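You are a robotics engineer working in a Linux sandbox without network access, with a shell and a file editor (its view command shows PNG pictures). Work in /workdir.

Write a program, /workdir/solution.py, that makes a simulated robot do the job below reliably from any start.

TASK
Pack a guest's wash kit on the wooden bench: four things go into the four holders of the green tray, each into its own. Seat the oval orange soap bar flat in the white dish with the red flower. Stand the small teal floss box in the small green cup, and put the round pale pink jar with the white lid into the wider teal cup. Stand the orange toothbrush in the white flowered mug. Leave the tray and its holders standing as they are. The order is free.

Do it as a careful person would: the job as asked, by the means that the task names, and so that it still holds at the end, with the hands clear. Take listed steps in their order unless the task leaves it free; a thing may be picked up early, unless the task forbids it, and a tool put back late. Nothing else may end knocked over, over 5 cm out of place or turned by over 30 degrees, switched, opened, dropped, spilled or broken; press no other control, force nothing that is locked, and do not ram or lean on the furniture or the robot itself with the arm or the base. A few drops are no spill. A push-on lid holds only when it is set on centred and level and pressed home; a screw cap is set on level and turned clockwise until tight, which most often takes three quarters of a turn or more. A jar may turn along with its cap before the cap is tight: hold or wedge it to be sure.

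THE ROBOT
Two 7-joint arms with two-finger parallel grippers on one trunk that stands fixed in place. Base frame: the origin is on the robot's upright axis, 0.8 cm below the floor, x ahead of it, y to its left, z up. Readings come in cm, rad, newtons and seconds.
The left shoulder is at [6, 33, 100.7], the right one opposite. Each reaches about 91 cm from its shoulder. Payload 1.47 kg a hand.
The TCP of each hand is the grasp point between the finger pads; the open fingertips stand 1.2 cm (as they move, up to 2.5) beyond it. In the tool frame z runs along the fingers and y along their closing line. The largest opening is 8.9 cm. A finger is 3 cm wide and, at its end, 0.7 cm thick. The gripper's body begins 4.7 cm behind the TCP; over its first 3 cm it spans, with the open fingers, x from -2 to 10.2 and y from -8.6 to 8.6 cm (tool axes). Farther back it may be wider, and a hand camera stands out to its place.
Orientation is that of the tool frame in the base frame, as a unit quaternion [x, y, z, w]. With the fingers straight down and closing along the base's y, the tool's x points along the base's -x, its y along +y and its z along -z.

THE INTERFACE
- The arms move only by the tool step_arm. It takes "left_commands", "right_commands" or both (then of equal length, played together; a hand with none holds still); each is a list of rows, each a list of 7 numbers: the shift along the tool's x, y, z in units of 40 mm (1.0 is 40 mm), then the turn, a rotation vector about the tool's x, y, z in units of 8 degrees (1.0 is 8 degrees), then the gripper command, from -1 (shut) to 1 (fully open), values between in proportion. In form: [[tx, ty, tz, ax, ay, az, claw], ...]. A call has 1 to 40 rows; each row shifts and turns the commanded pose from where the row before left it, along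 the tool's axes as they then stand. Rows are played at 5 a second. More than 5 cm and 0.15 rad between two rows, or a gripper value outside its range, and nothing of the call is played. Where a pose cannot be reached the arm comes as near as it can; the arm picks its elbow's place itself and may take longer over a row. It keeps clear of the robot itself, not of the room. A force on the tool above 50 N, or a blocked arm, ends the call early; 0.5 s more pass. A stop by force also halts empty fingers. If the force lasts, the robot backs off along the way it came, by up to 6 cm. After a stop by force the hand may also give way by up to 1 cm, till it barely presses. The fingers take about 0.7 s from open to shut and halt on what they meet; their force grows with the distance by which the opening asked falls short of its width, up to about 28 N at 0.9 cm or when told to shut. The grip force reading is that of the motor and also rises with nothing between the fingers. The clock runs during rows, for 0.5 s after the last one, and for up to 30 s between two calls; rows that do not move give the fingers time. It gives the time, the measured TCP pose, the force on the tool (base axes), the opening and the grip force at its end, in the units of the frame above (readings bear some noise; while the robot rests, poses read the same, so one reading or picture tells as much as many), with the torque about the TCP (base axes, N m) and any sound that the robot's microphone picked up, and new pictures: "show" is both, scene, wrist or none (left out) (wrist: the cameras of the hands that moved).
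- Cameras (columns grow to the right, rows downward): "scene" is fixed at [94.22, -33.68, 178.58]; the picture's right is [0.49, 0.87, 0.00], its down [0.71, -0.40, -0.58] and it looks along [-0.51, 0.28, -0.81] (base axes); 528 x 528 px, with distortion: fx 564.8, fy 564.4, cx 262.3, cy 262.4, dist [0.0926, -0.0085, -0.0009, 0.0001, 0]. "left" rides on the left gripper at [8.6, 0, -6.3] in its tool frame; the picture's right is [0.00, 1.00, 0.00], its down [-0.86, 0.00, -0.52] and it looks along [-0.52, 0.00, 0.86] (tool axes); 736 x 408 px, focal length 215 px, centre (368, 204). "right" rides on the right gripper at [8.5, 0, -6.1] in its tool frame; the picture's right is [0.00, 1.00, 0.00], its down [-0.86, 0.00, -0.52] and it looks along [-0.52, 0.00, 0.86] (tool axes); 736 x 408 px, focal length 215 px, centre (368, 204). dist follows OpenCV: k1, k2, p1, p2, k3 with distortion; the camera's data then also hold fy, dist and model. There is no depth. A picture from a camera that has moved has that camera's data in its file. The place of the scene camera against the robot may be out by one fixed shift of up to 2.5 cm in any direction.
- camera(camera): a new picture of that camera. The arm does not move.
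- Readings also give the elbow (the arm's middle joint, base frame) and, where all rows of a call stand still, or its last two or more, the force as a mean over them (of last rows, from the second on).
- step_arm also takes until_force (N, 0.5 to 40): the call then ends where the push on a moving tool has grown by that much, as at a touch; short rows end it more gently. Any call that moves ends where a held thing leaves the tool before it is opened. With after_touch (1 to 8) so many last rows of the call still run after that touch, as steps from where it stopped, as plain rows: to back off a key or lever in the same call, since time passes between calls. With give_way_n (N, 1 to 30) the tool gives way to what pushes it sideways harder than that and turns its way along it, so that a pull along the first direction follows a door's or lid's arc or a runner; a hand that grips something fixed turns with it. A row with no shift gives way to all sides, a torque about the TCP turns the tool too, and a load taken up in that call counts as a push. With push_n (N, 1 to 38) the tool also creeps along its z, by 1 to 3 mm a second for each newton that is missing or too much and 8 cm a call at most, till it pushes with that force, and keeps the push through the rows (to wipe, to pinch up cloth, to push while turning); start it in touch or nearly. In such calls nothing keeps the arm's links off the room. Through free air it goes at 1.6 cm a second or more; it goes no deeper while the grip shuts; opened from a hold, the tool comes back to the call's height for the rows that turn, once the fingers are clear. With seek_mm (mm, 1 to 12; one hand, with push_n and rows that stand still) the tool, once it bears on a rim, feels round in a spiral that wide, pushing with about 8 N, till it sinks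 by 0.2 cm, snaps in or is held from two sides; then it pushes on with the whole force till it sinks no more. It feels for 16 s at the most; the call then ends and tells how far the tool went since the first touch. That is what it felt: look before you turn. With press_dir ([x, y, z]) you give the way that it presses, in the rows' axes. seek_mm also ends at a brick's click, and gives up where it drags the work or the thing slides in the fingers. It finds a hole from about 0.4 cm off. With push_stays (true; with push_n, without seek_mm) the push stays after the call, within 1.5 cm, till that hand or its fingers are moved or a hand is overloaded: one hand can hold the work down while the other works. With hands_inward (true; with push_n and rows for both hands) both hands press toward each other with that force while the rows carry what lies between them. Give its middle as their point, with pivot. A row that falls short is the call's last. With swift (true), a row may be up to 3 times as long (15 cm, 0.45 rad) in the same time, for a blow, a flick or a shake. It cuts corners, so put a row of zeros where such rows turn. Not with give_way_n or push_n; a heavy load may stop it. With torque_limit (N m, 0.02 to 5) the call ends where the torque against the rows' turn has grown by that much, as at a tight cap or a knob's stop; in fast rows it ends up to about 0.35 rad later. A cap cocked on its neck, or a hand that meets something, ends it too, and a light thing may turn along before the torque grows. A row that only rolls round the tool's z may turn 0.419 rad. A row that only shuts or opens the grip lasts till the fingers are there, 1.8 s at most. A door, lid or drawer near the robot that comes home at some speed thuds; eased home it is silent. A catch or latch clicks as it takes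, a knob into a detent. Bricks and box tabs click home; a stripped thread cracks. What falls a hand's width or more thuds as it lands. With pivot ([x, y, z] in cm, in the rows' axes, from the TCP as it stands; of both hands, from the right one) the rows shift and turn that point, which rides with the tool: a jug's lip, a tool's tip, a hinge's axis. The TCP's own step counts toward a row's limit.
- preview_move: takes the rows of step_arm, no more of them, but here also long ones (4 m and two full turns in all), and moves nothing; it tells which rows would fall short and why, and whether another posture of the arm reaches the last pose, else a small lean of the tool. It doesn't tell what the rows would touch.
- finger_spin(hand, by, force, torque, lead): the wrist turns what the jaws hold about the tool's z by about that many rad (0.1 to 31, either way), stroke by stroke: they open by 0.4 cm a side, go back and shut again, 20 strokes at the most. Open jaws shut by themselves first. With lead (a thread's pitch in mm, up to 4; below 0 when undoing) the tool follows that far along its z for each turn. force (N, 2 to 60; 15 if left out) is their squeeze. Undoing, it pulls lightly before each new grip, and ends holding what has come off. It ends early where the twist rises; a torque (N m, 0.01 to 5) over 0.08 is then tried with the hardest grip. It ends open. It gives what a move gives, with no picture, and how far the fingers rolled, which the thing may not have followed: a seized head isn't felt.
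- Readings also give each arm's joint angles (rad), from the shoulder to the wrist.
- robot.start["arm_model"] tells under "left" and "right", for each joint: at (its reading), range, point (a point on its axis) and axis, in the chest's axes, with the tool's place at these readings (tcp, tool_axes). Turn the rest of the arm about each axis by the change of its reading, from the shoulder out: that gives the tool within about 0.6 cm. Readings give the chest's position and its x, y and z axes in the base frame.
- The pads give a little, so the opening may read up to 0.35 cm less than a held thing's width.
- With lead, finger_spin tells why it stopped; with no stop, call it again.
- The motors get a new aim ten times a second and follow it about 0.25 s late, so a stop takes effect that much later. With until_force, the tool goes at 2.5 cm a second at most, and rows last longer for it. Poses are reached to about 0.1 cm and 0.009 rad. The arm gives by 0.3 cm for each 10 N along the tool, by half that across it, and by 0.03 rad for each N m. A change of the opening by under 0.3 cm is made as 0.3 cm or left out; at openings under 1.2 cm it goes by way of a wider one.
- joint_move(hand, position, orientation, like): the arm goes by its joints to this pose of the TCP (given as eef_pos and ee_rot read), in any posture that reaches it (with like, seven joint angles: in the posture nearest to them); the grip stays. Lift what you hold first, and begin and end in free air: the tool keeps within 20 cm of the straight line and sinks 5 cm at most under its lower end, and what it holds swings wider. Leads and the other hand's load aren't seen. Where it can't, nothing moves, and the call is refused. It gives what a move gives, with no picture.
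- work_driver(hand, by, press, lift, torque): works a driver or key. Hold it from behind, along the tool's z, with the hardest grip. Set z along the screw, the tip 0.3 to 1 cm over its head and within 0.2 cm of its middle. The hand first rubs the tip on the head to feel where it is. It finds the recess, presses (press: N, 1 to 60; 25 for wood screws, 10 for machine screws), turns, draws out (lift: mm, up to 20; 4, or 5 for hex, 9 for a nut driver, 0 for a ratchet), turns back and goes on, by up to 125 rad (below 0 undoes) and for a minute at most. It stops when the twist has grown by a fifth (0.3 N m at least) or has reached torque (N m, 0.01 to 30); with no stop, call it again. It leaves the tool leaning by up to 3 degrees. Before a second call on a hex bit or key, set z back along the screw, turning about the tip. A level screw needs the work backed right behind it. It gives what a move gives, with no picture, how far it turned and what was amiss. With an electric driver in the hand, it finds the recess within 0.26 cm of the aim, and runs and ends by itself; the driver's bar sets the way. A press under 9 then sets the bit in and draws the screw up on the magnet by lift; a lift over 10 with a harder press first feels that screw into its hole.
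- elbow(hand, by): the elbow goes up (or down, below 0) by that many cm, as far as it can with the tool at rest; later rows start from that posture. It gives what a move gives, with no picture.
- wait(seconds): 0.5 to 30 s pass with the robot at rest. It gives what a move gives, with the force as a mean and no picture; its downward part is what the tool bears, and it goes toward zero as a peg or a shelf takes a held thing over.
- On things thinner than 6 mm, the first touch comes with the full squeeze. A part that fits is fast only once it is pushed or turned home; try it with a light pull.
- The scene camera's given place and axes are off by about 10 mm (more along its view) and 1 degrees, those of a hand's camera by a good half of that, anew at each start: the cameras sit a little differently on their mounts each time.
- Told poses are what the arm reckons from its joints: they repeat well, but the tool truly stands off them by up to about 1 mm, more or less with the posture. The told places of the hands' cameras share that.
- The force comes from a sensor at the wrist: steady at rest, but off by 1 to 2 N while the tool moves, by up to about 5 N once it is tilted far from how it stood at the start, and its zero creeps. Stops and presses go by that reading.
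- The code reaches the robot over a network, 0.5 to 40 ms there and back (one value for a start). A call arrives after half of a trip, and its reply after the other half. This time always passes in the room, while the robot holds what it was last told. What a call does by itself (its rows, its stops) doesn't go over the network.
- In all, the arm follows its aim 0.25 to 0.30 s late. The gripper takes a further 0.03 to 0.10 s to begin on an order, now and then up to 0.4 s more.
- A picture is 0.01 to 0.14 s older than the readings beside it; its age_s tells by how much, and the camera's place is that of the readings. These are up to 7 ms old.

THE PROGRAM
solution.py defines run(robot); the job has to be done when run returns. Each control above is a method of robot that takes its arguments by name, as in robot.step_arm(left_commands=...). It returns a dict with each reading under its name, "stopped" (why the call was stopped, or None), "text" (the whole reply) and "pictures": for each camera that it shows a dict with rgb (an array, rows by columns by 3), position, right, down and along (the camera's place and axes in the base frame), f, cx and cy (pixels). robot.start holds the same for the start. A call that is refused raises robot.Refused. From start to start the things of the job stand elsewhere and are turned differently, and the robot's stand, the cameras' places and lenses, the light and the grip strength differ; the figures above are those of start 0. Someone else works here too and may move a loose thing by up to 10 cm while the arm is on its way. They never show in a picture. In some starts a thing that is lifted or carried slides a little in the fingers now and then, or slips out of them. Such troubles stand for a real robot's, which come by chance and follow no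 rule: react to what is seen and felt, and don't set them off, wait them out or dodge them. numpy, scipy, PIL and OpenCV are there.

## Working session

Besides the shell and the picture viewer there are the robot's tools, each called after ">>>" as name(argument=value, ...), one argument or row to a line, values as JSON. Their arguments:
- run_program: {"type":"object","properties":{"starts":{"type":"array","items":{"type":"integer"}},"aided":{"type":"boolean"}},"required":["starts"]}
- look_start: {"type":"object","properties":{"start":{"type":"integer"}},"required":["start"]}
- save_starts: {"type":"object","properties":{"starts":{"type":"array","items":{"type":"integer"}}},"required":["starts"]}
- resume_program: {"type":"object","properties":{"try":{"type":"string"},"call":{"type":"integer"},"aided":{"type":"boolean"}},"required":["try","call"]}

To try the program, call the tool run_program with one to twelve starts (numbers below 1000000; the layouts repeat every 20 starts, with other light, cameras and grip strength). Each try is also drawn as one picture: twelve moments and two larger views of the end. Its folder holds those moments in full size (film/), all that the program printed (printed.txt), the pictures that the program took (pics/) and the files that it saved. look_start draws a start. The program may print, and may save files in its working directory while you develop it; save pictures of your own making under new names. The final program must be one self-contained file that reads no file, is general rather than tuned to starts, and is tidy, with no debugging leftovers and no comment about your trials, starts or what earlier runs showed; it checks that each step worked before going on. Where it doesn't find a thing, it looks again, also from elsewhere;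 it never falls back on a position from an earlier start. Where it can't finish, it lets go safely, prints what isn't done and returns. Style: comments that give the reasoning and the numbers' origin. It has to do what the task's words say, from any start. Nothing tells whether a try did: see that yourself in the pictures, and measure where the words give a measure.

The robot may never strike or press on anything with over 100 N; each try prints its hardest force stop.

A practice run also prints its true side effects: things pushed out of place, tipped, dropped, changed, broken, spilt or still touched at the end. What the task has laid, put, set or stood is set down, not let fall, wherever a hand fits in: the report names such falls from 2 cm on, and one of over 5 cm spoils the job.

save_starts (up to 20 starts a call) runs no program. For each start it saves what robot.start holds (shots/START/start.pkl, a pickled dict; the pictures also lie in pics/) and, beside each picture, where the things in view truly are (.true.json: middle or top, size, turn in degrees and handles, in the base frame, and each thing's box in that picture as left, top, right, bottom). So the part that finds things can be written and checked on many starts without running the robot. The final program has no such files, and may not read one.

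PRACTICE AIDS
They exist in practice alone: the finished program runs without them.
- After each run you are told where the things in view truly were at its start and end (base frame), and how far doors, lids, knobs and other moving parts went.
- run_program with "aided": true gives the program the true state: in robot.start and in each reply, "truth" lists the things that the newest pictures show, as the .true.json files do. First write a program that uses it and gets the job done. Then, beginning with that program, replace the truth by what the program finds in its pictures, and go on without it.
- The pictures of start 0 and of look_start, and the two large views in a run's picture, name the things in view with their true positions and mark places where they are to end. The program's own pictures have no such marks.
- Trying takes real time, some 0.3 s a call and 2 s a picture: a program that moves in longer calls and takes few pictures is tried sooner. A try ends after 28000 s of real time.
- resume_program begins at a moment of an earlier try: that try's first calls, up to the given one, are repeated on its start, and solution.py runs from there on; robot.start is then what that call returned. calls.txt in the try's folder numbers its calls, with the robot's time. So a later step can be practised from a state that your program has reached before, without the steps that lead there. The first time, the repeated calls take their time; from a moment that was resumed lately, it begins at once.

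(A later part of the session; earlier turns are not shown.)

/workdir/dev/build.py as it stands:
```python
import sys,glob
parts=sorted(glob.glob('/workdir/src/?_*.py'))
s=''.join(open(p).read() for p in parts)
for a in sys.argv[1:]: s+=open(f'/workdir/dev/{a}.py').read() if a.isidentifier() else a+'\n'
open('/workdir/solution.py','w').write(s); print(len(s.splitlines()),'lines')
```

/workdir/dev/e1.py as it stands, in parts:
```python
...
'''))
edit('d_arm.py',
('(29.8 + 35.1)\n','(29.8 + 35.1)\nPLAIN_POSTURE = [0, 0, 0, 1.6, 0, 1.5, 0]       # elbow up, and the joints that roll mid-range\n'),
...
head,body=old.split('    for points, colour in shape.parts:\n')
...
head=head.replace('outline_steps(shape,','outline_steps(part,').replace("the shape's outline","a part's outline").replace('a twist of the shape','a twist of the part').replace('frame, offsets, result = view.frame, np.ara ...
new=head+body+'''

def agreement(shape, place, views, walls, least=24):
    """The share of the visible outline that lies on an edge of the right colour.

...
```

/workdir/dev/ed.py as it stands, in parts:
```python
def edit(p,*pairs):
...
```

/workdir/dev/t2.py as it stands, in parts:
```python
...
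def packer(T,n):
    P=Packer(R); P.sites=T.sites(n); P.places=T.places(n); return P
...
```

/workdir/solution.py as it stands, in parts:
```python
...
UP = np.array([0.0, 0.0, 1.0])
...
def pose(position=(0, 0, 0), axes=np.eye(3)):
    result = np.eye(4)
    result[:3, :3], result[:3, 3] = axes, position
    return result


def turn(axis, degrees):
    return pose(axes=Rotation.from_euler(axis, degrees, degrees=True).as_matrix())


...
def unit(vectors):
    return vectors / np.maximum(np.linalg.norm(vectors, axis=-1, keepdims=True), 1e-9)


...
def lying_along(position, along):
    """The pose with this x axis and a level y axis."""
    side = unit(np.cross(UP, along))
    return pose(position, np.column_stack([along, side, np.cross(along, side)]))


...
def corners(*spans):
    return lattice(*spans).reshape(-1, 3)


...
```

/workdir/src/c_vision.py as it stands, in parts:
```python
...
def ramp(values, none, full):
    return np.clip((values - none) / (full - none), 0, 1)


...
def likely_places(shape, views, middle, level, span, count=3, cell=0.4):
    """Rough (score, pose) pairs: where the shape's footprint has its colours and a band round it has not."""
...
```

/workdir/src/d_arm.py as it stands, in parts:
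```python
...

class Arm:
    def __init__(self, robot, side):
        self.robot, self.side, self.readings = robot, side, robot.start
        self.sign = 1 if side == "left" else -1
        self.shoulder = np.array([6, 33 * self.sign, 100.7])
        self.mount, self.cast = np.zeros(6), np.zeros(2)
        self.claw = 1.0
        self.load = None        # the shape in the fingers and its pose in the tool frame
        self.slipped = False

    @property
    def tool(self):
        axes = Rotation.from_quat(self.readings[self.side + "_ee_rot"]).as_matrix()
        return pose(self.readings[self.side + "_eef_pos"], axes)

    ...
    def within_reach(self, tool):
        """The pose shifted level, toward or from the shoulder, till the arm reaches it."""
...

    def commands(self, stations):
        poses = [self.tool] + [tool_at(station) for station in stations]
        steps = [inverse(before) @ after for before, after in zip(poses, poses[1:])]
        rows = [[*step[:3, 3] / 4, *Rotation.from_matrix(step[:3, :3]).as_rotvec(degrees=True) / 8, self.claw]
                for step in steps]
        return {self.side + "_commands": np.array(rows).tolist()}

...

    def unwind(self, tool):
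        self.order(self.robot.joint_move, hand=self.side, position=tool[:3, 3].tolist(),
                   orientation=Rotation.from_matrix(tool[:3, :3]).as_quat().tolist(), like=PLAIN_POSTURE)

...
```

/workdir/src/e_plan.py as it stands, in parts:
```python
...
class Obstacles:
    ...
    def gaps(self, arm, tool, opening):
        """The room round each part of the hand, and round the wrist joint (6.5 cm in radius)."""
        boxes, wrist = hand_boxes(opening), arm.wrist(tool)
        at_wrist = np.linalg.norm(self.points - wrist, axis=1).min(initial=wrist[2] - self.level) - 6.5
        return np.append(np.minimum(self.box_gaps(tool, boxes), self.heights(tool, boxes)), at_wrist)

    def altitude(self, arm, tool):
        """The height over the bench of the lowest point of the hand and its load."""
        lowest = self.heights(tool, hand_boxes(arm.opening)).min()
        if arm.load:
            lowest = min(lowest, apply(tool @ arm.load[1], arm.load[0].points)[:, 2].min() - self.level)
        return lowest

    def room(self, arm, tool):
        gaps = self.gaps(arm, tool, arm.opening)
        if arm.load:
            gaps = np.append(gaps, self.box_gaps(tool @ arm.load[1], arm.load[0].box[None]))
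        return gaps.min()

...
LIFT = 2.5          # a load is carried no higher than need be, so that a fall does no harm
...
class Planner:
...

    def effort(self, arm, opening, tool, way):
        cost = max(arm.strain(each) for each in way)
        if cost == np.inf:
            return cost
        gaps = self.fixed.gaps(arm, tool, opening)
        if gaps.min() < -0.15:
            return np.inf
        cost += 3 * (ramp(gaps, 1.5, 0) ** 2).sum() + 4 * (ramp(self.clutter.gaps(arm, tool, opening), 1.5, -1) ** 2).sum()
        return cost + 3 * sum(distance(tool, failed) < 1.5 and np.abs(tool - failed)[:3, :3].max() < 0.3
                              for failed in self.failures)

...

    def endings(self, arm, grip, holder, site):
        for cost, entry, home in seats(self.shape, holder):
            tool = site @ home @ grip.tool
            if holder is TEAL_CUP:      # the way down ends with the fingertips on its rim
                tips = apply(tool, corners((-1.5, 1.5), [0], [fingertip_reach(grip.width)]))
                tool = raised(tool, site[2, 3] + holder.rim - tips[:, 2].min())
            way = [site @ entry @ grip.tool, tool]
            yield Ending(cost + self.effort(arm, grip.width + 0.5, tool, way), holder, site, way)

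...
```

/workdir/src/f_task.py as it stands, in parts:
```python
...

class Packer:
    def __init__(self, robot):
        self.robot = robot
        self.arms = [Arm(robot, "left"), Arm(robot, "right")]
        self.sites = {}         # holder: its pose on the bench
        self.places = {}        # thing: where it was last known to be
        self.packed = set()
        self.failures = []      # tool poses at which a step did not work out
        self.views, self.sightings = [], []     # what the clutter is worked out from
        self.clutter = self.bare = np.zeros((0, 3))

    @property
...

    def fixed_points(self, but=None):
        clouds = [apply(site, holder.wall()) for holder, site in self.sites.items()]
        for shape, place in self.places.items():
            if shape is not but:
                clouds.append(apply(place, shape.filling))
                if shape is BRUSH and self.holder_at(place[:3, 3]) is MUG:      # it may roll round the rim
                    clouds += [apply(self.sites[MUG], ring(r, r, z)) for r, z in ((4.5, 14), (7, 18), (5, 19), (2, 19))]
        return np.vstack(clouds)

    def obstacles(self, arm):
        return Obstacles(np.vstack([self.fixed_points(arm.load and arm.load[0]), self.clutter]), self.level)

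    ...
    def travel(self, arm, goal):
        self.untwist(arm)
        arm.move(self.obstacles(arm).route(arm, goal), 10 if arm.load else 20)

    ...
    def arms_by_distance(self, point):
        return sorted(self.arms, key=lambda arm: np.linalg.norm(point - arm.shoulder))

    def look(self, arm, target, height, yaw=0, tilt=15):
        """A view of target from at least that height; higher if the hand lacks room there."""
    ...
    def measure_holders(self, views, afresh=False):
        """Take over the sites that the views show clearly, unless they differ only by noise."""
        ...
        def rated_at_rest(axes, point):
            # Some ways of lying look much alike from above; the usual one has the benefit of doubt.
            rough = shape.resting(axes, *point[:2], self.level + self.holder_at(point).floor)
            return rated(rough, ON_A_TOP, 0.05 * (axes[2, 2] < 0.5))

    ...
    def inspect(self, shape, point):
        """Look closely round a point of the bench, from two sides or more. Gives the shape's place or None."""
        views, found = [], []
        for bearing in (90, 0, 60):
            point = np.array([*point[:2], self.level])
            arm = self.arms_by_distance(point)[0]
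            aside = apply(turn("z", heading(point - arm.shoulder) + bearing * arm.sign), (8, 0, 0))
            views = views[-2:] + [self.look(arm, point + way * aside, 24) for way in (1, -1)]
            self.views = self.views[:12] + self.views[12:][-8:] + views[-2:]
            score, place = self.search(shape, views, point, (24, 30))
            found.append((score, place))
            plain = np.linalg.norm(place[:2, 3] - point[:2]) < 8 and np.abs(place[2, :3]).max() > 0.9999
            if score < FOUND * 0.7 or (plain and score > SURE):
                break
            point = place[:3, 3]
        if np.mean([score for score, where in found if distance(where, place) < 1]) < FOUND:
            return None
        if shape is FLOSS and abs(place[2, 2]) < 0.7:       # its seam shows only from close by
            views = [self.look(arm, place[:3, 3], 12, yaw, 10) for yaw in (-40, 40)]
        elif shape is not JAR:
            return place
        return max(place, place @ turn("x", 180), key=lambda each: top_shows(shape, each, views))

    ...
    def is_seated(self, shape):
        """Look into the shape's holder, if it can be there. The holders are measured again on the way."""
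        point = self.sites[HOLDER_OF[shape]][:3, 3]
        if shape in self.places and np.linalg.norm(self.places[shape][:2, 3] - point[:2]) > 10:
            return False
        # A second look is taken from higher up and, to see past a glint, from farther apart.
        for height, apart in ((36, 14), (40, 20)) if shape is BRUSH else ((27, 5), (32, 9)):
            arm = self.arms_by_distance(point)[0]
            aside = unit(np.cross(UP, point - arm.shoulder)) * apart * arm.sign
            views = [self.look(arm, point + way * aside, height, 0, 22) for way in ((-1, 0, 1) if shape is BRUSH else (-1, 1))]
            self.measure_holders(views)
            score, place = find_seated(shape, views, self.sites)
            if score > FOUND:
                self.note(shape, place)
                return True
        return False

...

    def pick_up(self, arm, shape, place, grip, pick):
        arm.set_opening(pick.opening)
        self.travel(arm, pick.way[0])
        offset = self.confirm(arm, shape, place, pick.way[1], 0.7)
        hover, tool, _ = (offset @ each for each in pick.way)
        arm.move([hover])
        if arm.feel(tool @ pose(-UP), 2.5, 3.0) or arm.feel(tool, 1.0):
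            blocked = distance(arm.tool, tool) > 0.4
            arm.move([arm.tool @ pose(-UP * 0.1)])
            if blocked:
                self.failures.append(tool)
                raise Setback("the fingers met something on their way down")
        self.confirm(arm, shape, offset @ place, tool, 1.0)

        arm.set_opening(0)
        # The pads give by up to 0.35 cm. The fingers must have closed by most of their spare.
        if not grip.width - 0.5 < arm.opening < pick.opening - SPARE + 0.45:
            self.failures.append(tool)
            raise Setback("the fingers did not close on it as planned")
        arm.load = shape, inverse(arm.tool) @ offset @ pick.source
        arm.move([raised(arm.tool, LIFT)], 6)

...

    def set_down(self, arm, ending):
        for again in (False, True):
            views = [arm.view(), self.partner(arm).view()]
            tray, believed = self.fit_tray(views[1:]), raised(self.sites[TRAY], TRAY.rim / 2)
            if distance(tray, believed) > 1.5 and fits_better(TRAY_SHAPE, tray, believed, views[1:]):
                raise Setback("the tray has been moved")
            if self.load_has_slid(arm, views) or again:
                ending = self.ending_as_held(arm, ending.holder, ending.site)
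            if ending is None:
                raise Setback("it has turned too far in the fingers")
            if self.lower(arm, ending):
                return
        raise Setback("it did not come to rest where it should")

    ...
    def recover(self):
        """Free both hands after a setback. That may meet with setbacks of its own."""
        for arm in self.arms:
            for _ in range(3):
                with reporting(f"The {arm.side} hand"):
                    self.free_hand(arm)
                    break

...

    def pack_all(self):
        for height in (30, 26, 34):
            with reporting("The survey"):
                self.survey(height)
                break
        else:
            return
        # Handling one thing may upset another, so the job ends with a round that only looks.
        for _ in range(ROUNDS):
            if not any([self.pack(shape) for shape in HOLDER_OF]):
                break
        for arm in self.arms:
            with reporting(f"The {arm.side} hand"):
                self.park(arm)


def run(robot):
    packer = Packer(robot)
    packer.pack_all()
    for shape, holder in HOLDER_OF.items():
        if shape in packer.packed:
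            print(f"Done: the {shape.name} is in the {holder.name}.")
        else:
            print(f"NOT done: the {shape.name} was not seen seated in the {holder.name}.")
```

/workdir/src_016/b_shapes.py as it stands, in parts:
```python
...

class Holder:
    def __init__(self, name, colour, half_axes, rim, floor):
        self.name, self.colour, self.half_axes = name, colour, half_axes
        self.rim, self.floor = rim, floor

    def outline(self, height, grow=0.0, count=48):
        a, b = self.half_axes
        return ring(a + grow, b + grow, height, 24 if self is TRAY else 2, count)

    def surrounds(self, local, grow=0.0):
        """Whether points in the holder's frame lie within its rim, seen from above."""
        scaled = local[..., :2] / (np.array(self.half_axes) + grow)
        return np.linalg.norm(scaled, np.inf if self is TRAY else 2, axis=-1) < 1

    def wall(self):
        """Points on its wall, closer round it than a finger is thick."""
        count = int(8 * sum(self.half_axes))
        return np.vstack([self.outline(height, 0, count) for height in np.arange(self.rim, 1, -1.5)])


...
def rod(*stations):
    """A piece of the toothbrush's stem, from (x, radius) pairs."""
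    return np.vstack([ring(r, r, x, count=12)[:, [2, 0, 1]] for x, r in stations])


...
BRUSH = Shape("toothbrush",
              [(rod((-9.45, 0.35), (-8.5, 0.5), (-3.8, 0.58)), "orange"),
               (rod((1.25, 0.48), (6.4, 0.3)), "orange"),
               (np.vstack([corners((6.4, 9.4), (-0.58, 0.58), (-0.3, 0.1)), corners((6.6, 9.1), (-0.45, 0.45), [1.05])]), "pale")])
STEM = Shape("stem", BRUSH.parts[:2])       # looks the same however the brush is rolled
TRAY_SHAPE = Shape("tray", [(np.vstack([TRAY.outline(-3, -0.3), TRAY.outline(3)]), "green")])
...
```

```bash
cd /workdir && python dev/build.py && (python -m pyflakes solution.py 2>&1 | head); awk 'length>120{print FILENAME":"FNR": "length": "$0}' src/*.py; python - <<'E'
import ast,re,collections
s=open('/workdir/solution.py').read(); t=ast.parse(s)
names=[n.name for n in ast.walk(t) if isinstance(n,(ast.FunctionDef,ast.ClassDef))]+[x.id for n in t.body if isinstance(n,ast.Assign) for x in n.targets if isinstance(x,ast.Name)]+[a.asname or a.name for n in t.body if isinstance(n,(ast.Import,ast.ImportFrom)) for a in n.names]
print([n for n in names if len(re.findall(r'\b'+n+r'\b',s))<2])
print([ (n.name,n.end_lineno-n.lineno) for n in ast.walk(t) if isinstance(n,ast.FunctionDef) and n.end_lineno-n.lineno>28])
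print([n.name for n in ast.walk(t) if isinstance(n,ast.FunctionDef) and not ast.get_docstring(n) and n.end_lineno-n.lineno>6])
E
grep -n -i "trial\|start \|starts\|runs\| try\b\|tries\|debug" solution.py
```

```text
1573 lines
python3.13: No module named pyflakes
src/b_shapes.py:109: 131:                (np.vstack([corners((6.4, 9.4), (-0.58, 0.58), (-0.3, 0.1)), corners((6.6, 9.1), (-0.45, 0.45), [1.05])]), "pale")])
src/c_vision.py:323: 122:     return [lying_along(middles[scores.argmax()], along[scores.argmax()]) @ turn("x", roll) for roll in (0, 90, 180, 270)]
src/e_plan.py:195: 123:         cost += 3 * (ramp(gaps, 1.5, 0) ** 2).sum() + 4 * (ramp(self.clutter.gaps(arm, tool, opening), 1.5, -1) ** 2).sum()
src/f_task.py:179: 122:         found = [rated_at_rest(rough, rough[:3, 3]) for _, rough in likely_places(shape, views, middle, self.level, span)]
src/f_task.py:236: 127:             views = [self.look(arm, point + way * aside, height, 0, 22) for way in ((-1, 0, 1) if shape is BRUSH else (-1, 1))]
src/f_task.py:424: 127:         above = pose([*spots[0][:2, 3], arm.tool[2, 3] + LIFT - self.obstacles(arm).altitude(arm, arm.tool)], arm.tool[:3, :3])
[]
[('calibrate', 31), ('outline_steps', 41), ('find_clutter', 37)]
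['run', '__init__', 'filled', '__init__', 'effort', 'endings', '__init__', 'fixed_points', 'pick_up', 'set_down', 'pack_all']
41:    try:
234:# x runs from the butt to the head. The stem's white middle is left out.
784:        try:
791:        try:
812:        # Averaging over three rows eases the start and the stop; one more row lets the arm settle.
1509:        if arm.slipped:     # the search for the thing starts under the hand
1534:            try:
```

```bash
cd /workdir/dev && cat > e7.py <<'E'
from ed import edit
edit('b_shapes.py',
('''# x runs from the butt to the head.''','''HEAD = np.vstack([corners((6.4, 9.4), (-0.58, 0.58), (-0.3, 0.1)), corners((6.6, 9.1), (-0.45, 0.45), [1.05])])
# x runs from the butt to the head.'''),
('''              [(rod((-9.45''','STEM = ','''              [(rod((-9.45, 0.35), (-8.5, 0.5), (-3.8, 0.58)), "orange"),
               (rod((1.25, 0.48), (6.4, 0.3)), "orange"),
               (HEAD, "pale")])
'''),
('''class Holder:
''','''class Holder:
    """An open vessel: the half axes of its rim, and the heights of rim and floor."""

'''))
edit('c_vision.py',
('''    return [lying_along(middles[scores.argmax()], along[scores.argmax()]) @ turn("x", roll) for roll in (0, 90, 180, 270)]
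''','''    likeliest = lying_along(middles[scores.argmax()], along[scores.argmax()])
    return [likeliest @ turn("x", roll) for roll in (0, 90, 180, 270)]
'''))
edit('d_arm.py',
('''class Arm:
''','''class Arm:
    """One arm with its hand and camera: what it can reach, and how it is moved."""

'''),
('''    def commands(self, stations):
''','''    def commands(self, stations):
        """The rows for step_arm, whose units are 4 cm and 8 degrees."""
'''),
('''    def unwind(self, tool):
''','''    def unwind(self, tool):
        """Go by the joints to this pose, in the plain posture."""
'''))
edit('e_plan.py',
('''    def effort(self, arm, opening, tool, way):
''','''    def effort(self, arm, opening, tool, way):
        """The arm's strain along the way, plus a cost for each part of the hand with under 1.5 cm of room."""
'''),
('''        cost += 3 * (ramp(gaps, 1.5, 0) ** 2).sum() + 4 * (ramp(self.clutter.gaps(arm, tool, opening), 1.5, -1) ** 2).sum()
''','''        cost += 3 * (ramp(gaps, 1.5, 0) ** 2).sum()
        cost += 4 * (ramp(self.clutter.gaps(arm, tool, opening), 1.5, -1) ** 2).sum()
'''),
('''    def endings(self, arm, grip, holder, site):
''','''    def endings(self, arm, grip, holder, site):
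        """Yield the ways to set the shape, in this grip, into a holder that stands at site."""
'''))
edit('f_task.py',
('''class Packer:
''','''class Packer:
    """What is known of the bench, and the steps of the job."""

'''),
('''    def fixed_points(self, but=None):
''','''    def fixed_points(self, but=None):
        """Points on the holders and in the four things, but for the one that is handled."""
'''),
('''        found = [rated_at_rest(rough, rough[:3, 3]) for _, rough in likely_places(shape, views, middle, self.level, span)]
''','''        guesses = likely_places(shape, views, middle, self.level, span)
        found = [rated_at_rest(rough, rough[:3, 3]) for _, rough in guesses]
'''),
('''        # A second look is taken''','''            self.measure_holders(views)
            score, place = find_seated''','''        arm = self.arms_by_distance(point)[0]
        aside = unit(np.cross(UP, point - arm.shoulder)) * arm.sign
        # A second look is taken from higher up and, to see past a glint, from farther apart.
        looks = ((36, (-14, 0, 14)), (40, (-20, 0, 20))) if shape is BRUSH else ((27, (-5, 5)), (32, (-9, 9)))
        for height, shifts in looks:
            views = [self.look(arm, point + shift * aside, height, 0, 22) for shift in shifts]
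'''),
('''    def pick_up(self, arm, shape, place, grip, pick):
''','''    def pick_up(self, arm, shape, place, grip, pick):
        """Look from above, feel the way down, look once more, grip and lift."""
'''),
('''    def set_down(self, arm, ending):
''','''    def set_down(self, arm, ending):
        """Check the tray and how the load sits, then lower it. If it lands wrongly, aim anew once."""
'''),
('''        above = pose([*spots[0][:2, 3], arm.tool[2, 3] + LIFT - self.obstacles(arm).altitude(arm, arm.tool)], arm.tool[:3, :3])
        self.travel(arm, arm.within_reach(above))
''','''        height = arm.tool[2, 3] + LIFT - self.obstacles(arm).altitude(arm, arm.tool)
        self.travel(arm, arm.within_reach(pose([*spots[0][:2, 3], height], arm.tool[:3, :3])))
'''),
('''    def pack_all(self):
''','''    def pack_all(self):
        """Survey the bench, from another height if need be, pack the things and clear the hands."""
'''),
('''    packer.pack_all()
''','''    try:
        packer.pack_all()
    except (ValueError, IndexError, cv2.error) as error:        # a fit had nothing to work on
        print(f"The pictures show too little to go on ({error}).")
        packer.recover()
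'''))
E
python e7.py; cd ..; python dev/build.py; awk 'length>120' solution.py; python -c "import solution"; sed -n 125,135p solution.py; sed -n 1150,1200p solution.py
```

```text
1596 lines
    return np.stack(np.meshgrid(*axes, indexing="ij"), -1).astype(float)


def corners(*spans):
    return lattice(*spans).reshape(-1, 3)


# ---------------------------------------------------------------- the hand

FULL_OPENING = 8.9
CAMERA = np.array([8.6, 0.0, -6.3])      # in the tool frame, near enough for aiming
        if distance(arm.tool, rest) > 4:
            self.travel(arm, rest)

    def partner(self, arm):
        return self.arms[arm is self.arms[0]]

    def arms_by_distance(self, point):
        return sorted(self.arms, key=lambda arm: np.linalg.norm(point - arm.shoulder))

    def look(self, arm, target, height, yaw=0, tilt=15):
        """A view of target from at least that height; higher if the hand lacks room there."""
        for more in range(0, 16, 2):
            tool = arm.vantage(target, height + more, yaw, tilt)
            if self.obstacles(arm).room(arm, tool) > 2.5:
                break
        self.park(self.partner(arm))
        self.travel(arm, tool)
        return arm.view()

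    # ------------------------------------------------------------ surveying

    def spot_tray(self):
        """The tray's rough place: from where the hands are, else looking farther ahead."""
        for tilt in (0, 20, 45):
            for arm in self.arms if tilt else ():       # at their first height the hands are known to be free
                height = self.robot.start[arm.side + "_eef_pos"][2]
                ahead = pose((40, 22 * arm.sign, height)) @ pointing_down(0, tilt)
                arm.move([arm.within_reach(raised(arm.tool, height - arm.tool[2, 3])), ahead])
            scene = View(self.robot.camera(camera="scene")["pictures"]["scene"])
            tray = find_tray([scene] + [arm.view() for arm in self.arms])
            if tray is not None:
                return tray
        raise Setback("the tray is nowhere to be seen")

    def survey(self, height):
        """Calibrate the hand cameras from that height, and find the bench's top and what is on it."""
        for arm in self.arms:
            arm.mount[:] = 0
        tray = self.sites[TRAY] = self.spot_tray()
        self.views, levels, overviews = [], [], []
        for arm in self.arms:
            # The wood beside the tray is seen with the hand turned and tilted in several
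            # ways, which tells the camera's shift and turn apart from the bench's height.
            beside = tray[:3, 3] + (2, 27 * arm.sign, 0)
            views = [self.look(arm, beside + (x, y * arm.sign, 0), height, yaw * arm.sign, tilt)
                     for x, y, yaw, tilt in ((0, 22, 0, 20), (0, 6, -70, 15), (8, 0, 0, 45), (3, 10, 0, 0),
                                             (0, -6, 70, 15), (-2, -24, 0, 20))]
            balance_colours(views)
            levels.append(calibrate(views, beside))
            self.views += views
            overviews.append(views[-1])
```

>>> run_program(
  starts=[211,212,213,214,215,216,217,218,219,220],
)

```text
start 211: the program ran to its end; ended at 344 s after 216 calls; force stops 0; side effects: none; picture: runs/021_start211/film.png
truly, at the start (base frame, cm): dental floss box middle [63.4, -31.9, 88.3], turned -144.0 degrees; dosing cup top [55.3, 0.1, 86.8], turned -89.0 degrees; honey soap bar middle [61.0, 47.5, 87.4], turned 92.0 degrees; flower dish top [56.1, 12.6, 86.9], turned 1.0 degrees; lip balm jar middle [54.4, 30.6, 87.8], turned -89.0 degrees; mixing cup middle [66.1, 13.7, 89.8], turned -89.0 degrees; toothbrush middle [62.2, -24.4, 86.7], turned -16.0 degrees; rose mug top [65.3, 0.2, 86.9], turned -89.0 degrees; dosing cup middle [55.3, 0.1, 89.3], turned -89.0 degrees; lip balm jar lid middle [54.4, 30.6, 89.3], turned -89.0 degrees; flowered tooth mug middle [65.3, 0.2, 91.6], turned -89.0 degrees; peg tray middle [60.7, 7.6, 88.9], turned -89.0 degrees; flowered soap dish middle [56.1, 12.6, 87.5], turned 1.0 degrees
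truly, at the end (base frame, cm): dental floss box middle [55.1, 0.0, 89.2], turned -135.0 degrees; dosing cup top [55.2, -0.1, 86.8], turned -89.0 degrees; honey soap bar middle [56.1, 12.8, 88.4], turned 90.0 degrees; flower dish top [56.1, 12.6, 86.9], turned 1.0 degrees; lip balm jar middle [66.3, 13.9, 88.7], turned -60.0 degrees; mixing cup middle [66.3, 13.8, 89.8], turned -89.0 degrees; toothbrush middle [67.3, 0.7, 95.7], turned 14.0 degrees; toothbrush middle [54.6, 55.8, 86.5], turned -89.0 degrees; dosing cup middle [55.2, -0.1, 89.3], turned -89.0 degrees; flowered tooth mug middle [65.3, 0.2, 91.6], turned -89.0 degrees; flowered soap dish middle [56.1, 12.6, 87.5], turned 1.0 degrees; comb middle [80.3, 49.9, 86.1], turned -94.0 degrees; open tin of wood wax middle [75.9, 64.4, 87.0], turned -89.0 degrees; lip balm jar lid middle [66.3, 13.9, 90.2], turned -60.0 degrees; wax spatula middle [83.1, -25.5, 86.1], turned -93.0 degrees
truly, parts that move: left bench top drawer slides from 0 (shut) to 343 (open) mm: 0 at the start, 0 to 0 on the way, 0 at the end; battery tester switch turns from -7 (shut) to 7 (open) degrees: -7 at the start, -7 to -7 on the way, -7 at the end
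The jar: it slipped from the fingers.
The toothbrush: it slipped from the fingers.
The toothbrush: it slipped from the fingers.
Done: the jar is in the teal cup.
Done: the soap bar is in the flowered dish.
Done: the floss box is in the green cup.
Done: the toothbrush is in the flowered mug.

start 212: the program ran to its end; ended at 316 s after 186 calls; force stops 0; side effects: none; picture: runs/021_start212/film.png
truly, at the start (base frame, cm): dental floss box middle [65.4, -8.3, 88.6], turned -87.0 degrees; dosing cup top [55.2, 2.1, 87.1], turned -85.0 degrees; honey soap bar middle [65.3, 58.2, 87.7], turned 105.0 degrees; flower dish top [55.2, 14.7, 87.2], turned 5.0 degrees; lip balm jar middle [52.2, 32.5, 88.1], turned -85.0 degrees; mixing cup middle [65.0, 16.5, 90.1], turned -85.0 degrees; toothbrush middle [61.3, -39.1, 87.0], turned -9.0 degrees; rose mug top [65.2, 3.0, 87.2], turned -85.0 degrees; dosing cup middle [55.2, 2.1, 89.6], turned -85.0 degrees; lip balm jar lid middle [52.2, 32.5, 89.6], turned -85.0 degrees; flowered tooth mug middle [65.2, 3.0, 91.9], turned -85.0 degrees; peg tray middle [60.1, 10.1, 89.2], turned -85.0 degrees; flowered soap dish middle [55.2, 14.7, 87.8], turned 5.0 degrees
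truly, at the end (base frame, cm): dental floss box middle [55.1, 2.1, 89.5], turned 45.0 degrees; dosing cup top [55.2, 2.1, 87.1], turned -85.0 degrees; honey soap bar middle [55.2, 14.6, 88.7], turned 93.0 degrees; flower dish top [55.2, 14.7, 87.2], turned 5.0 degrees; lip balm jar middle [64.9, 16.5, 89.0], turned -100.0 degrees; mixing cup middle [64.9, 16.5, 90.1], turned -85.0 degrees; toothbrush middle [66.8, 3.2, 96.2], turned 12.0 degrees; toothbrush middle [50.6, 57.6, 86.8], turned -85.0 degrees; dosing cup middle [55.2, 2.1, 89.6], turned -85.0 degrees; comb middle [76.7, 53.6, 86.4], turned -90.0 degrees; open tin of wood wax middle [71.3, 67.7, 87.3], turned -85.0 degrees; flowered tooth mug middle [65.2, 3.0, 91.9], turned -85.0 degrees; flowered soap dish middle [55.2, 14.7, 87.8], turned 5.0 degrees; lip balm jar lid middle [64.9, 16.5, 90.5], turned -100.0 degrees; left bench top drawer middle [61.2, 65.4, 73.8], slid to 0.0 (shut 0.0, open 34.3)
truly, parts that move: left bench top drawer slides from 0 (shut) to 343 (open) mm: 0 at the start, 0 to 0 on the way, 0 at the end; battery tester switch turns from -7 (shut) to 7 (open) degrees: -7 at the start, -7 to -7 on the way, -7 at the end; battery tester bay spring contact slides from 0 (shut) to 3 (open) mm: -0 at the start, -0 to -0 on the way, -0 at the end; ultraviolet steriliser start button slides from 0 (shut) to 3 (open) mm: -0 at the start, -0 to -0 on the way, -0 at the end; left bench second drawer slides from 0 (shut) to 343 (open) mm: 0 at the start, 0 to 0 on the way, 0 at the end; wax warmer dial turns from 0 (shut) to 180 (open) degrees: 0 at the start, 0 to 0 on the way, 0 at the end
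The toothbrush: the fingers met something on their way down.
Done: the jar is in the teal cup.
Done: the soap bar is in the flowered dish.
Done: the floss box is in the green cup.
Done: the toothbrush is in the flowered mug.

start 213: the program ran to its end; ended at 286 s after 168 calls; force stops 0; side effects: none; picture: runs/021_start213/film.png
truly, at the start (base frame, cm): dental floss box middle [63.1, -14.7, 87.4], turned 77.0 degrees; dosing cup top [49.6, 0.0, 85.9], turned -83.0 degrees; honey soap bar middle [68.4, 37.3, 86.5], turned 4.0 degrees; flower dish top [49.1, 12.5, 86.0], turned 7.0 degrees; lip balm jar middle [45.5, 30.2, 86.9], turned -83.0 degrees; mixing cup middle [58.9, 14.6, 89.0], turned -83.0 degrees; toothbrush middle [49.0, -16.6, 85.8], turned -81.0 degrees; rose mug top [59.5, 1.1, 86.0], turned -83.0 degrees; lip balm jar lid middle [45.5, 30.2, 88.4], turned -83.0 degrees; flowered soap dish middle [49.1, 12.5, 86.6], turned 7.0 degrees; peg tray middle [54.2, 8.0, 88.0], turned -83.0 degrees; dosing cup middle [49.6, 0.0, 88.5], turned -83.0 degrees; flowered tooth mug middle [59.5, 1.1, 90.7], turned -83.0 degrees
truly, at the end (base frame, cm): dental floss box middle [49.5, 0.0, 88.3], turned 46.0 degrees; honey soap bar middle [49.1, 12.8, 87.5], turned -86.0 degrees; flower dish top [49.1, 12.5, 86.0], turned 7.0 degrees; mixing cup middle [59.6, 14.7, 89.0], turned -83.0 degrees; toothbrush middle [61.1, 1.6, 95.0], turned 12.0 degrees; toothbrush middle [43.1, 55.3, 85.6], turned -83.0 degrees; dosing cup middle [49.6, 0.0, 88.5], turned -83.0 degrees; comb middle [69.4, 52.1, 85.2], turned -88.0 degrees; open tin of wood wax middle [63.5, 66.0, 86.1], turned -83.0 degrees; flowered tooth mug middle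 [59.5, 1.1, 90.7], turned -83.0 degrees; flowered soap dish middle [49.1, 12.5, 86.6], turned 7.0 degrees; lip balm jar lid middle [59.7, 14.7, 89.3], turned -97.0 degrees; left bench top drawer middle [53.5, 63.3, 72.6], slid to 0.0 (shut 0.0, open 34.3)
truly, parts that move: left bench top drawer slides from 0 (shut) to 343 (open) mm: 0 at the start, 0 to 0 on the way, 0 at the end; battery tester bay spring contact slides from 0 (shut) to 3 (open) mm: -0 at the start, -0 to -0 on the way, -0 at the end; battery tester switch turns from -7 (shut) to 7 (open) degrees: -7 at the start, -7 to -7 on the way, -7 at the end
Done: the jar is in the teal cup.
Done: the soap bar is in the flowered dish.
Done: the floss box is in the green cup.
Done: the toothbrush is in the flowered mug.

start 214: the program ran to its end; ended at 294 s after 167 calls; force stops 0; side effects: none; picture: runs/021_start214/film.png
truly, at the start (base frame, cm): dental floss box middle [57.3, -27.5, 88.6], turned -65.0 degrees; dosing cup top [44.7, -1.5, 87.1], turned -88.0 degrees; honey soap bar middle [65.6, 23.7, 87.7], turned -110.0 degrees; flower dish top [45.3, 11.0, 87.2], turned 2.0 degrees; lip balm jar middle [43.1, 28.9, 88.1], turned -88.0 degrees; mixing cup middle [55.2, 12.4, 90.1], turned -88.0 degrees; toothbrush middle [61.5, -15.7, 87.0], turned 52.0 degrees; rose mug top [54.7, -1.2, 87.2], turned -88.0 degrees; dosing cup middle [44.7, -1.5, 89.6], turned -88.0 degrees; lip balm jar lid middle [43.1, 28.9, 89.6], turned -88.0 degrees; flowered soap dish middle [45.3, 11.0, 87.8], turned 2.0 degrees; flowered tooth mug middle [54.7, -1.2, 91.9], turned -88.0 degrees; peg tray middle [50.0, 6.2, 89.2], turned -88.0 degrees
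truly, at the end (base frame, cm): dental floss box middle [44.8, -1.4, 89.5], turned 45.0 degrees; dosing cup top [44.8, -1.5, 87.1], turned -88.0 degrees; honey soap bar middle [45.3, 11.0, 88.7], turned -89.0 degrees; flower dish top [45.3, 11.0, 87.2], turned 2.0 degrees; lip balm jar middle [55.2, 12.4, 89.0], turned -105.0 degrees; mixing cup middle [55.2, 12.4, 90.1], turned -88.0 degrees; toothbrush middle [55.6, -2.6, 96.2], turned -63.0 degrees; toothbrush middle [42.7, 54.1, 86.8], turned -88.0 degrees; dosing cup middle [44.8, -1.5, 89.6], turned -88.0 degrees; flowered tooth mug middle [54.7, -1.2, 91.9], turned -88.0 degrees; comb middle [68.6, 48.9, 86.4], turned -93.0 degrees; open tin of wood wax middle [63.8, 63.2, 87.3], turned -88.0 degrees; flowered soap dish middle [45.3, 11.0, 87.8], turned 2.0 degrees; lip balm jar lid middle [55.2, 12.4, 90.5], turned -105.0 degrees; left bench top drawer middle [53.7, 61.3, 73.8], slid to 0.0 (shut 0.0, open 34.3); wax spatula middle [73.2, -26.5, 86.4], turned -92.0 degrees
truly, parts that move: left bench top drawer slides from 0 (shut) to 343 (open) mm: 0 at the start, 0 to 0 on the way, 0 at the end; battery tester switch turns from -7 (shut) to 7 (open) degrees: -7 at the start, -7 to -7 on the way, -7 at the end; battery tester bay spring contact slides from 0 (shut) to 3 (open) mm: -0 at the start, -0 to -0 on the way, -0 at the end
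Done: the jar is in the teal cup.
Done: the soap bar is in the flowered dish.
Done: the floss box is in the green cup.
Done: the toothbrush is in the flowered mug.

start 215: the program ran to its end; ended at 291 s after 170 calls; force stops 0; side effects: none; picture: runs/021_start215/film.png
truly, at the start (base frame, cm): dental floss box middle [67.1, -22.7, 89.3], turned 89.0 degrees; dosing cup top [55.9, -7.8, 87.8], turned -92.0 degrees; honey soap bar middle [77.4, 11.4, 88.4], turned 120.0 degrees; flower dish top [57.3, 4.6, 87.9], turned -2.0 degrees; lip balm jar middle [56.4, 22.7, 88.7], turned -92.0 degrees; mixing cup middle [67.4, 5.3, 90.8], turned -92.0 degrees; toothbrush middle [57.9, -42.0, 87.7], turned 14.0 degrees; rose mug top [65.9, -8.2, 87.9], turned -92.0 degrees; lip balm jar lid middle [56.4, 22.7, 90.2], turned -92.0 degrees; flowered soap dish middle [57.3, 4.6, 88.4], turned -2.0 degrees; dosing cup middle [55.9, -7.8, 90.3], turned -92.0 degrees; peg tray middle [61.7, -0.5, 89.9], turned -92.0 degrees; flowered tooth mug middle [65.9, -8.2, 92.5], turned -92.0 degrees
truly, at the end (base frame, cm): dental floss box middle [55.8, -7.8, 90.2], turned -135.0 degrees; dosing cup top [55.9, -7.9, 87.8], turned -92.0 degrees; honey soap bar middle [57.2, 4.6, 89.4], turned 84.0 degrees; flower dish top [57.3, 4.6, 87.9], turned -2.0 degrees; lip balm jar middle [67.5, 5.4, 89.6], turned -82.0 degrees; mixing cup middle [67.5, 5.4, 90.8], turned -92.0 degrees; toothbrush middle [67.4, -7.3, 96.8], turned 30.0 degrees; toothbrush middle [57.8, 47.8, 87.4], turned -92.0 degrees; dosing cup middle [55.9, -7.9, 90.3], turned -92.0 degrees; flowered tooth mug middle [65.9, -8.2, 92.5], turned -92.0 degrees; flowered soap dish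 middle [57.3, 4.6, 88.4], turned -2.0 degrees; wax spatula middle [82.6, -34.7, 87.0], turned -96.0 degrees; lip balm jar lid middle [67.5, 5.4, 91.1], turned -82.0 degrees; comb middle [83.2, 40.8, 87.1], turned -97.0 degrees; open tin of wood wax middle [79.5, 55.4, 88.0], turned -92.0 degrees; blush brush middle [86.3, -42.8, 88.2], turned -87.0 degrees
truly, parts that move: left bench top drawer slides from 0 (shut) to 343 (open) mm: 0 at the start, 0 to 0 on the way, 0 at the end; battery tester switch turns from -7 (shut) to 7 (open) degrees: -7 at the start, -7 to -7 on the way, -7 at the end; battery tester bay spring contact slides from 0 (shut) to 3 (open) mm: -0 at the start, -0 to -0 on the way, -0 at the end
Done: the jar is in the teal cup.
Done: the soap bar is in the flowered dish.
Done: the floss box is in the green cup.
Done: the toothbrush is in the flowered mug.

start 216: the program ran to its end; ended at 301 s after 176 calls; force stops 0; side effects: none; picture: runs/021_start216/film.png
truly, at the start (base frame, cm): dental floss box middle [53.0, -14.7, 87.4], turned 126.0 degrees; dosing cup top [51.7, -5.5, 85.9], turned -89.0 degrees; honey soap bar middle [54.3, 40.6, 86.5], turned 2.0 degrees; flower dish top [52.6, 7.0, 86.0], turned 1.0 degrees; lip balm jar middle [50.8, 24.9, 86.9], turned -89.0 degrees; mixing cup middle [62.5, 8.1, 89.0], turned -89.0 degrees; toothbrush middle [60.1, -38.2, 85.8], turned 129.0 degrees; rose mug top [61.7, -5.4, 86.0], turned -89.0 degrees; lip balm jar lid middle [50.8, 24.9, 88.4], turned -89.0 degrees; dosing cup middle [51.7, -5.5, 88.5], turned -89.0 degrees; flowered soap dish middle [52.6, 7.0, 86.6], turned 1.0 degrees; flowered tooth mug middle [61.7, -5.4, 90.7], turned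 -89.0 degrees; peg tray middle [57.1, 2.0, 88.0], turned -89.0 degrees
truly, at the end (base frame, cm): dental floss box middle [51.6, -5.6, 88.3], turned -135.0 degrees; dosing cup top [51.7, -5.6, 85.9], turned -89.0 degrees; honey soap bar middle [52.6, 7.0, 87.5], turned -91.0 degrees; flower dish top [52.6, 7.0, 86.0], turned 1.0 degrees; lip balm jar middle [62.9, 8.2, 87.8], turned -103.0 degrees; mixing cup middle [62.9, 8.2, 89.0], turned -90.0 degrees; toothbrush middle [61.4, -3.7, 95.0], turned 105.0 degrees; toothbrush middle [51.1, 50.1, 85.6], turned -89.0 degrees; dosing cup middle [51.7, -5.6, 88.5], turned -89.0 degrees; flowered tooth mug middle [61.7, -5.4, 90.7], turned -89.0 degrees; flowered soap dish middle [52.6, 7.0, 86.6], turned 1.0 degrees; comb middle [76.8, 44.3, 85.2], turned -94.0 degrees; open tin of wood wax middle [72.4, 58.7, 86.1], turned -89.0 degrees; lip balm jar lid middle [62.9, 8.2, 89.3], turned -103.0 degrees; wax spatula middle [79.6, -31.2, 85.2], turned -93.0 degrees
truly, parts that move: left bench top drawer slides from 0 (shut) to 343 (open) mm: 0 at the start, 0 to 0 on the way, 0 at the end; battery tester switch turns from -7 (shut) to 7 (open) degrees: -7 at the start, -7 to -7 on the way, -7 at the end
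Done: the jar is in the teal cup.
Done: the soap bar is in the flowered dish.
Done: the floss box is in the green cup.
Done: the toothbrush is in the flowered mug.

start 217: the program ran to its end; ended at 297 s after 174 calls; force stops 0; side effects: none; picture: runs/021_start217/film.png
truly, at the start (base frame, cm): dental floss box middle [69.2, -24.8, 88.9], turned -109.0 degrees; dosing cup top [54.2, -7.7, 87.4], turned -97.0 degrees; honey soap bar middle [70.2, 19.2, 88.0], turned 161.0 degrees; flower dish top [56.6, 4.6, 87.5], turned -7.0 degrees; lip balm jar middle [57.2, 22.6, 88.4], turned -97.0 degrees; mixing cup middle [66.7, 4.4, 90.4], turned -97.0 degrees; toothbrush middle [46.7, -28.6, 87.3], turned 111.0 degrees; rose mug top [64.1, -8.9, 87.5], turned -97.0 degrees
truly, at the end (base frame, cm): dental floss box middle [54.0, -7.8, 89.9], turned -136.0 degrees; dosing cup top [54.0, -7.8, 87.4], turned -97.0 degrees; honey soap bar middle [56.7, 4.7, 89.0], turned 82.0 degrees; flower dish top [56.6, 4.6, 87.5], turned -7.0 degrees; mixing cup middle [66.7, 4.4, 90.4], turned -97.0 degrees; toothbrush middle [65.5, -7.9, 96.4], turned 31.0 degrees; rose mug top [64.1, -8.9, 87.5], turned -97.0 degrees; toothbrush middle [60.7, 47.6, 87.1], turned -97.0 degrees; dosing cup middle [54.0, -7.8, 89.9], turned -97.0 degrees; flowered tooth mug middle [64.1, -8.9, 92.2], turned -97.0 degrees; wax spatula middle [78.5, -36.7, 86.7], turned -101.0 degrees; flowered soap dish middle [56.6, 4.6, 88.1], turned -7.0 degrees; blush brush middle [81.5, -45.1, 87.9], turned -92.0 degrees; powder brush middle [80.7, -53.1, 87.9], turned -92.0 degrees; lip balm jar lid middle [66.6, 4.4, 90.8], turned -89.0 degrees; rinsing beaker middle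 [81.2, -22.4, 91.5], turned -97.0 degrees
truly, parts that move: left bench top drawer slides from 0 (shut) to 343 (open) mm: 0 at the start, 0 to 0 on the way, 0 at the end; battery tester switch turns from -7 (shut) to 7 (open) degrees: -7 at the start, -7 to -7 on the way, -7 at the end; battery tester bay spring contact slides from 0 (shut) to 3 (open) mm: -0 at the start, -0 to -0 on the way, -0 at the end
Done: the jar is in the teal cup.
Done: the soap bar is in the flowered dish.
Done: the floss box is in the green cup.
Done: the toothbrush is in the flowered mug.

start 218: the program ran to its end; ended at 290 s after 168 calls; force stops 0; side effects: none; picture: runs/021_start218/film.png
truly, at the start (base frame, cm): dental floss box middle [50.3, -43.4, 89.3], turned -177.0 degrees; dosing cup top [51.9, -4.0, 87.8], turned -89.0 degrees; honey soap bar middle [45.2, 41.9, 88.4], turned 149.0 degrees; flower dish top [52.6, 8.5, 87.9], turned 1.0 degrees; lip balm jar middle [50.8, 26.5, 88.8], turned -89.0 degrees; mixing cup middle [62.6, 9.7, 90.8], turned -89.0 degrees; toothbrush middle [62.6, -49.1, 87.7], turned 138.0 degrees; rose mug top [61.9, -3.8, 87.9], turned -89.0 degrees; dosing cup middle [51.9, -4.0, 90.3], turned -89.0 degrees; flowered soap dish middle [52.6, 8.5, 88.5], turned 1.0 degrees; lip balm jar lid middle [50.8, 26.5, 90.3], turned -89.0 degrees; peg tray middle [57.2, 3.6, 89.9], turned -89.0 degrees; flowered tooth mug middle [61.9, -3.8, 92.6], turned -89.0 degrees
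truly, at the end (base frame, cm): dental floss box middle [51.9, -4.0, 90.2], turned -135.0 degrees; dosing cup top [51.9, -4.0, 87.8], turned -89.0 degrees; honey soap bar middle [52.7, 8.6, 89.4], turned 90.0 degrees; flower dish top [52.6, 8.5, 87.9], turned 1.0 degrees; mixing cup middle [63.1, 10.0, 90.8], turned -90.0 degrees; toothbrush middle [61.6, -2.1, 96.9], turned 105.0 degrees; rose mug top [61.9, -3.8, 87.9], turned -89.0 degrees; toothbrush middle [50.8, 51.7, 87.5], turned -89.0 degrees; dosing cup middle [51.9, -4.0, 90.3], turned -89.0 degrees; flowered tooth mug middle [61.9, -3.8, 92.6], turned -89.0 degrees; comb middle [76.6, 46.0, 87.1], turned -94.0 degrees; flowered soap dish middle [52.6, 8.5, 88.5], turned 1.0 degrees; open tin of wood wax middle [72.1, 60.4, 88.0], turned -89.0 degrees; lip balm jar lid middle [63.1, 10.0, 91.2], turned -98.0 degrees; wax spatula middle [79.9, -29.4, 87.1], turned -93.0 degrees
truly, parts that move: left bench top drawer slides from 0 (shut) to 343 (open) mm: 0 at the start, 0 to 0 on the way, 0 at the end; battery tester switch turns from -7 (shut) to 7 (open) degrees: -7 at the start, -7 to -7 on the way, -7 at the end
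Done: the jar is in the teal cup.
Done: the soap bar is in the flowered dish.
Done: the floss box is in the green cup.
Done: the toothbrush is in the flowered mug.

start 219: the program ran to its end; ended at 341 s after 210 calls; force stops 0; side effects: none; picture: runs/021_start219/film.png
truly, at the start (base frame, cm): dental floss box middle [49.4, -17.5, 89.3], turned -37.0 degrees; dosing cup top [55.9, -1.5, 87.8], turned -89.0 degrees; honey soap bar middle [67.0, 41.7, 88.4], turned -136.0 degrees; flower dish top [56.6, 11.0, 87.9], turned 1.0 degrees; lip balm jar middle [54.7, 29.0, 88.8], turned -89.0 degrees; mixing cup middle [66.6, 12.3, 90.9], turned -89.0 degrees; toothbrush middle [68.9, -40.1, 87.7], turned 15.0 degrees; rose mug top [65.9, -1.3, 87.9], turned -89.0 degrees; lip balm jar lid middle [54.7, 29.0, 90.3], turned -89.0 degrees; flowered soap dish middle [56.6, 11.0, 88.5], turned 1.0 degrees; dosing cup middle [55.9, -1.5, 90.4], turned -89.0 degrees; peg tray middle [61.2, 6.1, 89.9], turned -89.0 degrees; flowered tooth mug middle [65.9, -1.3, 92.6], turned -89.0 degrees
truly, at the end (base frame, cm): dental floss box middle [55.7, -1.3, 90.2], turned 44.0 degrees; dosing cup top [55.9, -1.3, 87.8], turned -89.0 degrees; honey soap bar middle [56.5, 11.1, 89.4], turned 89.0 degrees; flower dish top [56.6, 11.0, 87.9], turned 1.0 degrees; mixing cup middle [67.1, 11.9, 90.9], turned -89.0 degrees; toothbrush middle [67.4, -0.4, 96.9], turned 31.0 degrees; rose mug top [65.9, -1.3, 87.9], turned -89.0 degrees; toothbrush middle [54.7, 54.2, 87.5], turned -89.0 degrees; dosing cup middle [55.9, -1.3, 90.4], turned -89.0 degrees; flowered tooth mug middle [65.9, -1.3, 92.6], turned -89.0 degrees; comb middle [80.5,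 48.6, 87.1], turned -94.0 degrees; flowered soap dish middle [56.6, 11.0, 88.5], turned 1.0 degrees; open tin of wood wax middle [76.0, 63.0, 88.0], turned -89.0 degrees; lip balm jar lid middle [67.2, 11.9, 91.2], turned -110.0 degrees; wax spatula middle [83.9, -26.9, 87.1], turned -93.0 degrees; left bench top drawer middle [65.8, 61.3, 74.6], slid to 0.0 (shut 0.0, open 34.3)
truly, parts that move: left bench top drawer slides from 0 (shut) to 343 (open) mm: 0 at the start, 0 to 0 on the way, 0 at the end; battery tester bay spring contact slides from 0 (shut) to 3 (open) mm: -0 at the start, -0 to -0 on the way, -0 at the end; battery tester switch turns from -7 (shut) to 7 (open) degrees: -7 at the start, -7 to -7 on the way, -7 at the end; wax warmer dial turns from 0 (shut) to 180 (open) degrees: 0 at the start, 0 to 0 on the way, 0 at the end
The jar: it slipped from the fingers.
The jar: it slipped from the fingers.
The soap bar: it is no longer where it was seen.
Done: the jar is in the teal cup.
Done: the soap bar is in the flowered dish.
Done: the floss box is in the green cup.
Done: the toothbrush is in the flowered mug.

start 220: the program ran to its end; ended at 365 s after 220 calls; force stops 0; side effects: none; picture: runs/021_start220/film.png
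truly, at the start (base frame, cm): dental floss box middle [54.7, -34.1, 87.5], turned 118.0 degrees; dosing cup top [50.9, -10.0, 86.0], turned -96.0 degrees; honey soap bar middle [54.3, 33.8, 86.6], turned -28.0 degrees; flower dish top [53.1, 2.3, 86.1], turned -6.0 degrees; lip balm jar middle [53.3, 20.4, 86.9], turned -96.0 degrees; mixing cup middle [63.1, 2.3, 89.0], turned -96.0 degrees; toothbrush middle [48.7, -43.3, 85.9], turned 30.0 degrees; rose mug top [60.8, -11.0, 86.1], turned -96.0 degrees; lip balm jar lid middle [53.3, 20.4, 88.4], turned -96.0 degrees; flowered soap dish middle [53.1, 2.3, 86.6], turned -6.0 degrees; dosing cup middle [50.9, -10.0, 88.5], turned -96.0 degrees; peg tray middle [57.1, -3.1, 88.1], turned -96.0 degrees; flowered tooth mug middle [60.8, -11.0, 90.7], turned -96.0 degrees
truly, at the end (base frame, cm): dental floss box middle [50.8, -10.0, 88.4], turned -135.0 degrees; dosing cup top [50.9, -10.0, 86.0], turned -96.0 degrees; honey soap bar middle [53.1, 2.5, 87.6], turned -97.0 degrees; flower dish top [53.1, 2.3, 86.1], turned -6.0 degrees; mixing cup middle [63.1, 2.3, 89.0], turned -96.0 degrees; toothbrush middle [62.7, -10.7, 94.9], turned 13.0 degrees; rose mug top [60.8, -11.0, 86.1], turned -96.0 degrees; toothbrush middle [56.3, 45.4, 85.6], turned -96.0 degrees; dosing cup middle [50.9, -10.0, 88.5], turned -96.0 degrees; flowered tooth mug middle [60.8, -11.0, 90.7], turned -96.0 degrees; wax spatula middle [75.7, -38.6, 85.2], turned -100.0 degrees; flowered soap dish middle [53.1, 2.3, 86.6], turned -6.0 degrees; blush brush middle [78.9, -46.9, 86.4], turned -91.0 degrees; lip balm jar lid middle [63.1, 2.4, 89.3], turned -110.0 degrees; powder brush middle [78.2, -55.0, 86.4], turned -91.0 degrees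; rinsing beaker middle [78.1, -24.3, 90.1], turned -96.0 degrees
truly, parts that move: left bench top drawer slides from 0 (shut) to 343 (open) mm: 0 at the start, 0 to 0 on the way, 0 at the end; battery tester switch turns from -7 (shut) to 7 (open) degrees: -7 at the start, -7 to -7 on the way, -7 at the end; left bench second drawer slides from 0 (shut) to 343 (open) mm: 0 at the start, 0 to 0 on the way, 0 at the end; right bench top drawer slides from 0 (shut) to 343 (open) mm: 0 at the start, 0 to 0 on the way, 0 at the end
The soap bar: it is no longer where it was seen.
The toothbrush: it slipped from the fingers.
The toothbrush: it slipped from the fingers.
Done: the jar is in the teal cup.
Done: the soap bar is in the flowered dish.
Done: the floss box is in the green cup.
Done: the toothbrush is in the flowered mug.
```

```bash
cd /workdir && cp solution.py solution_021.py && cp -r src src_021
```

```text
(no output)
```

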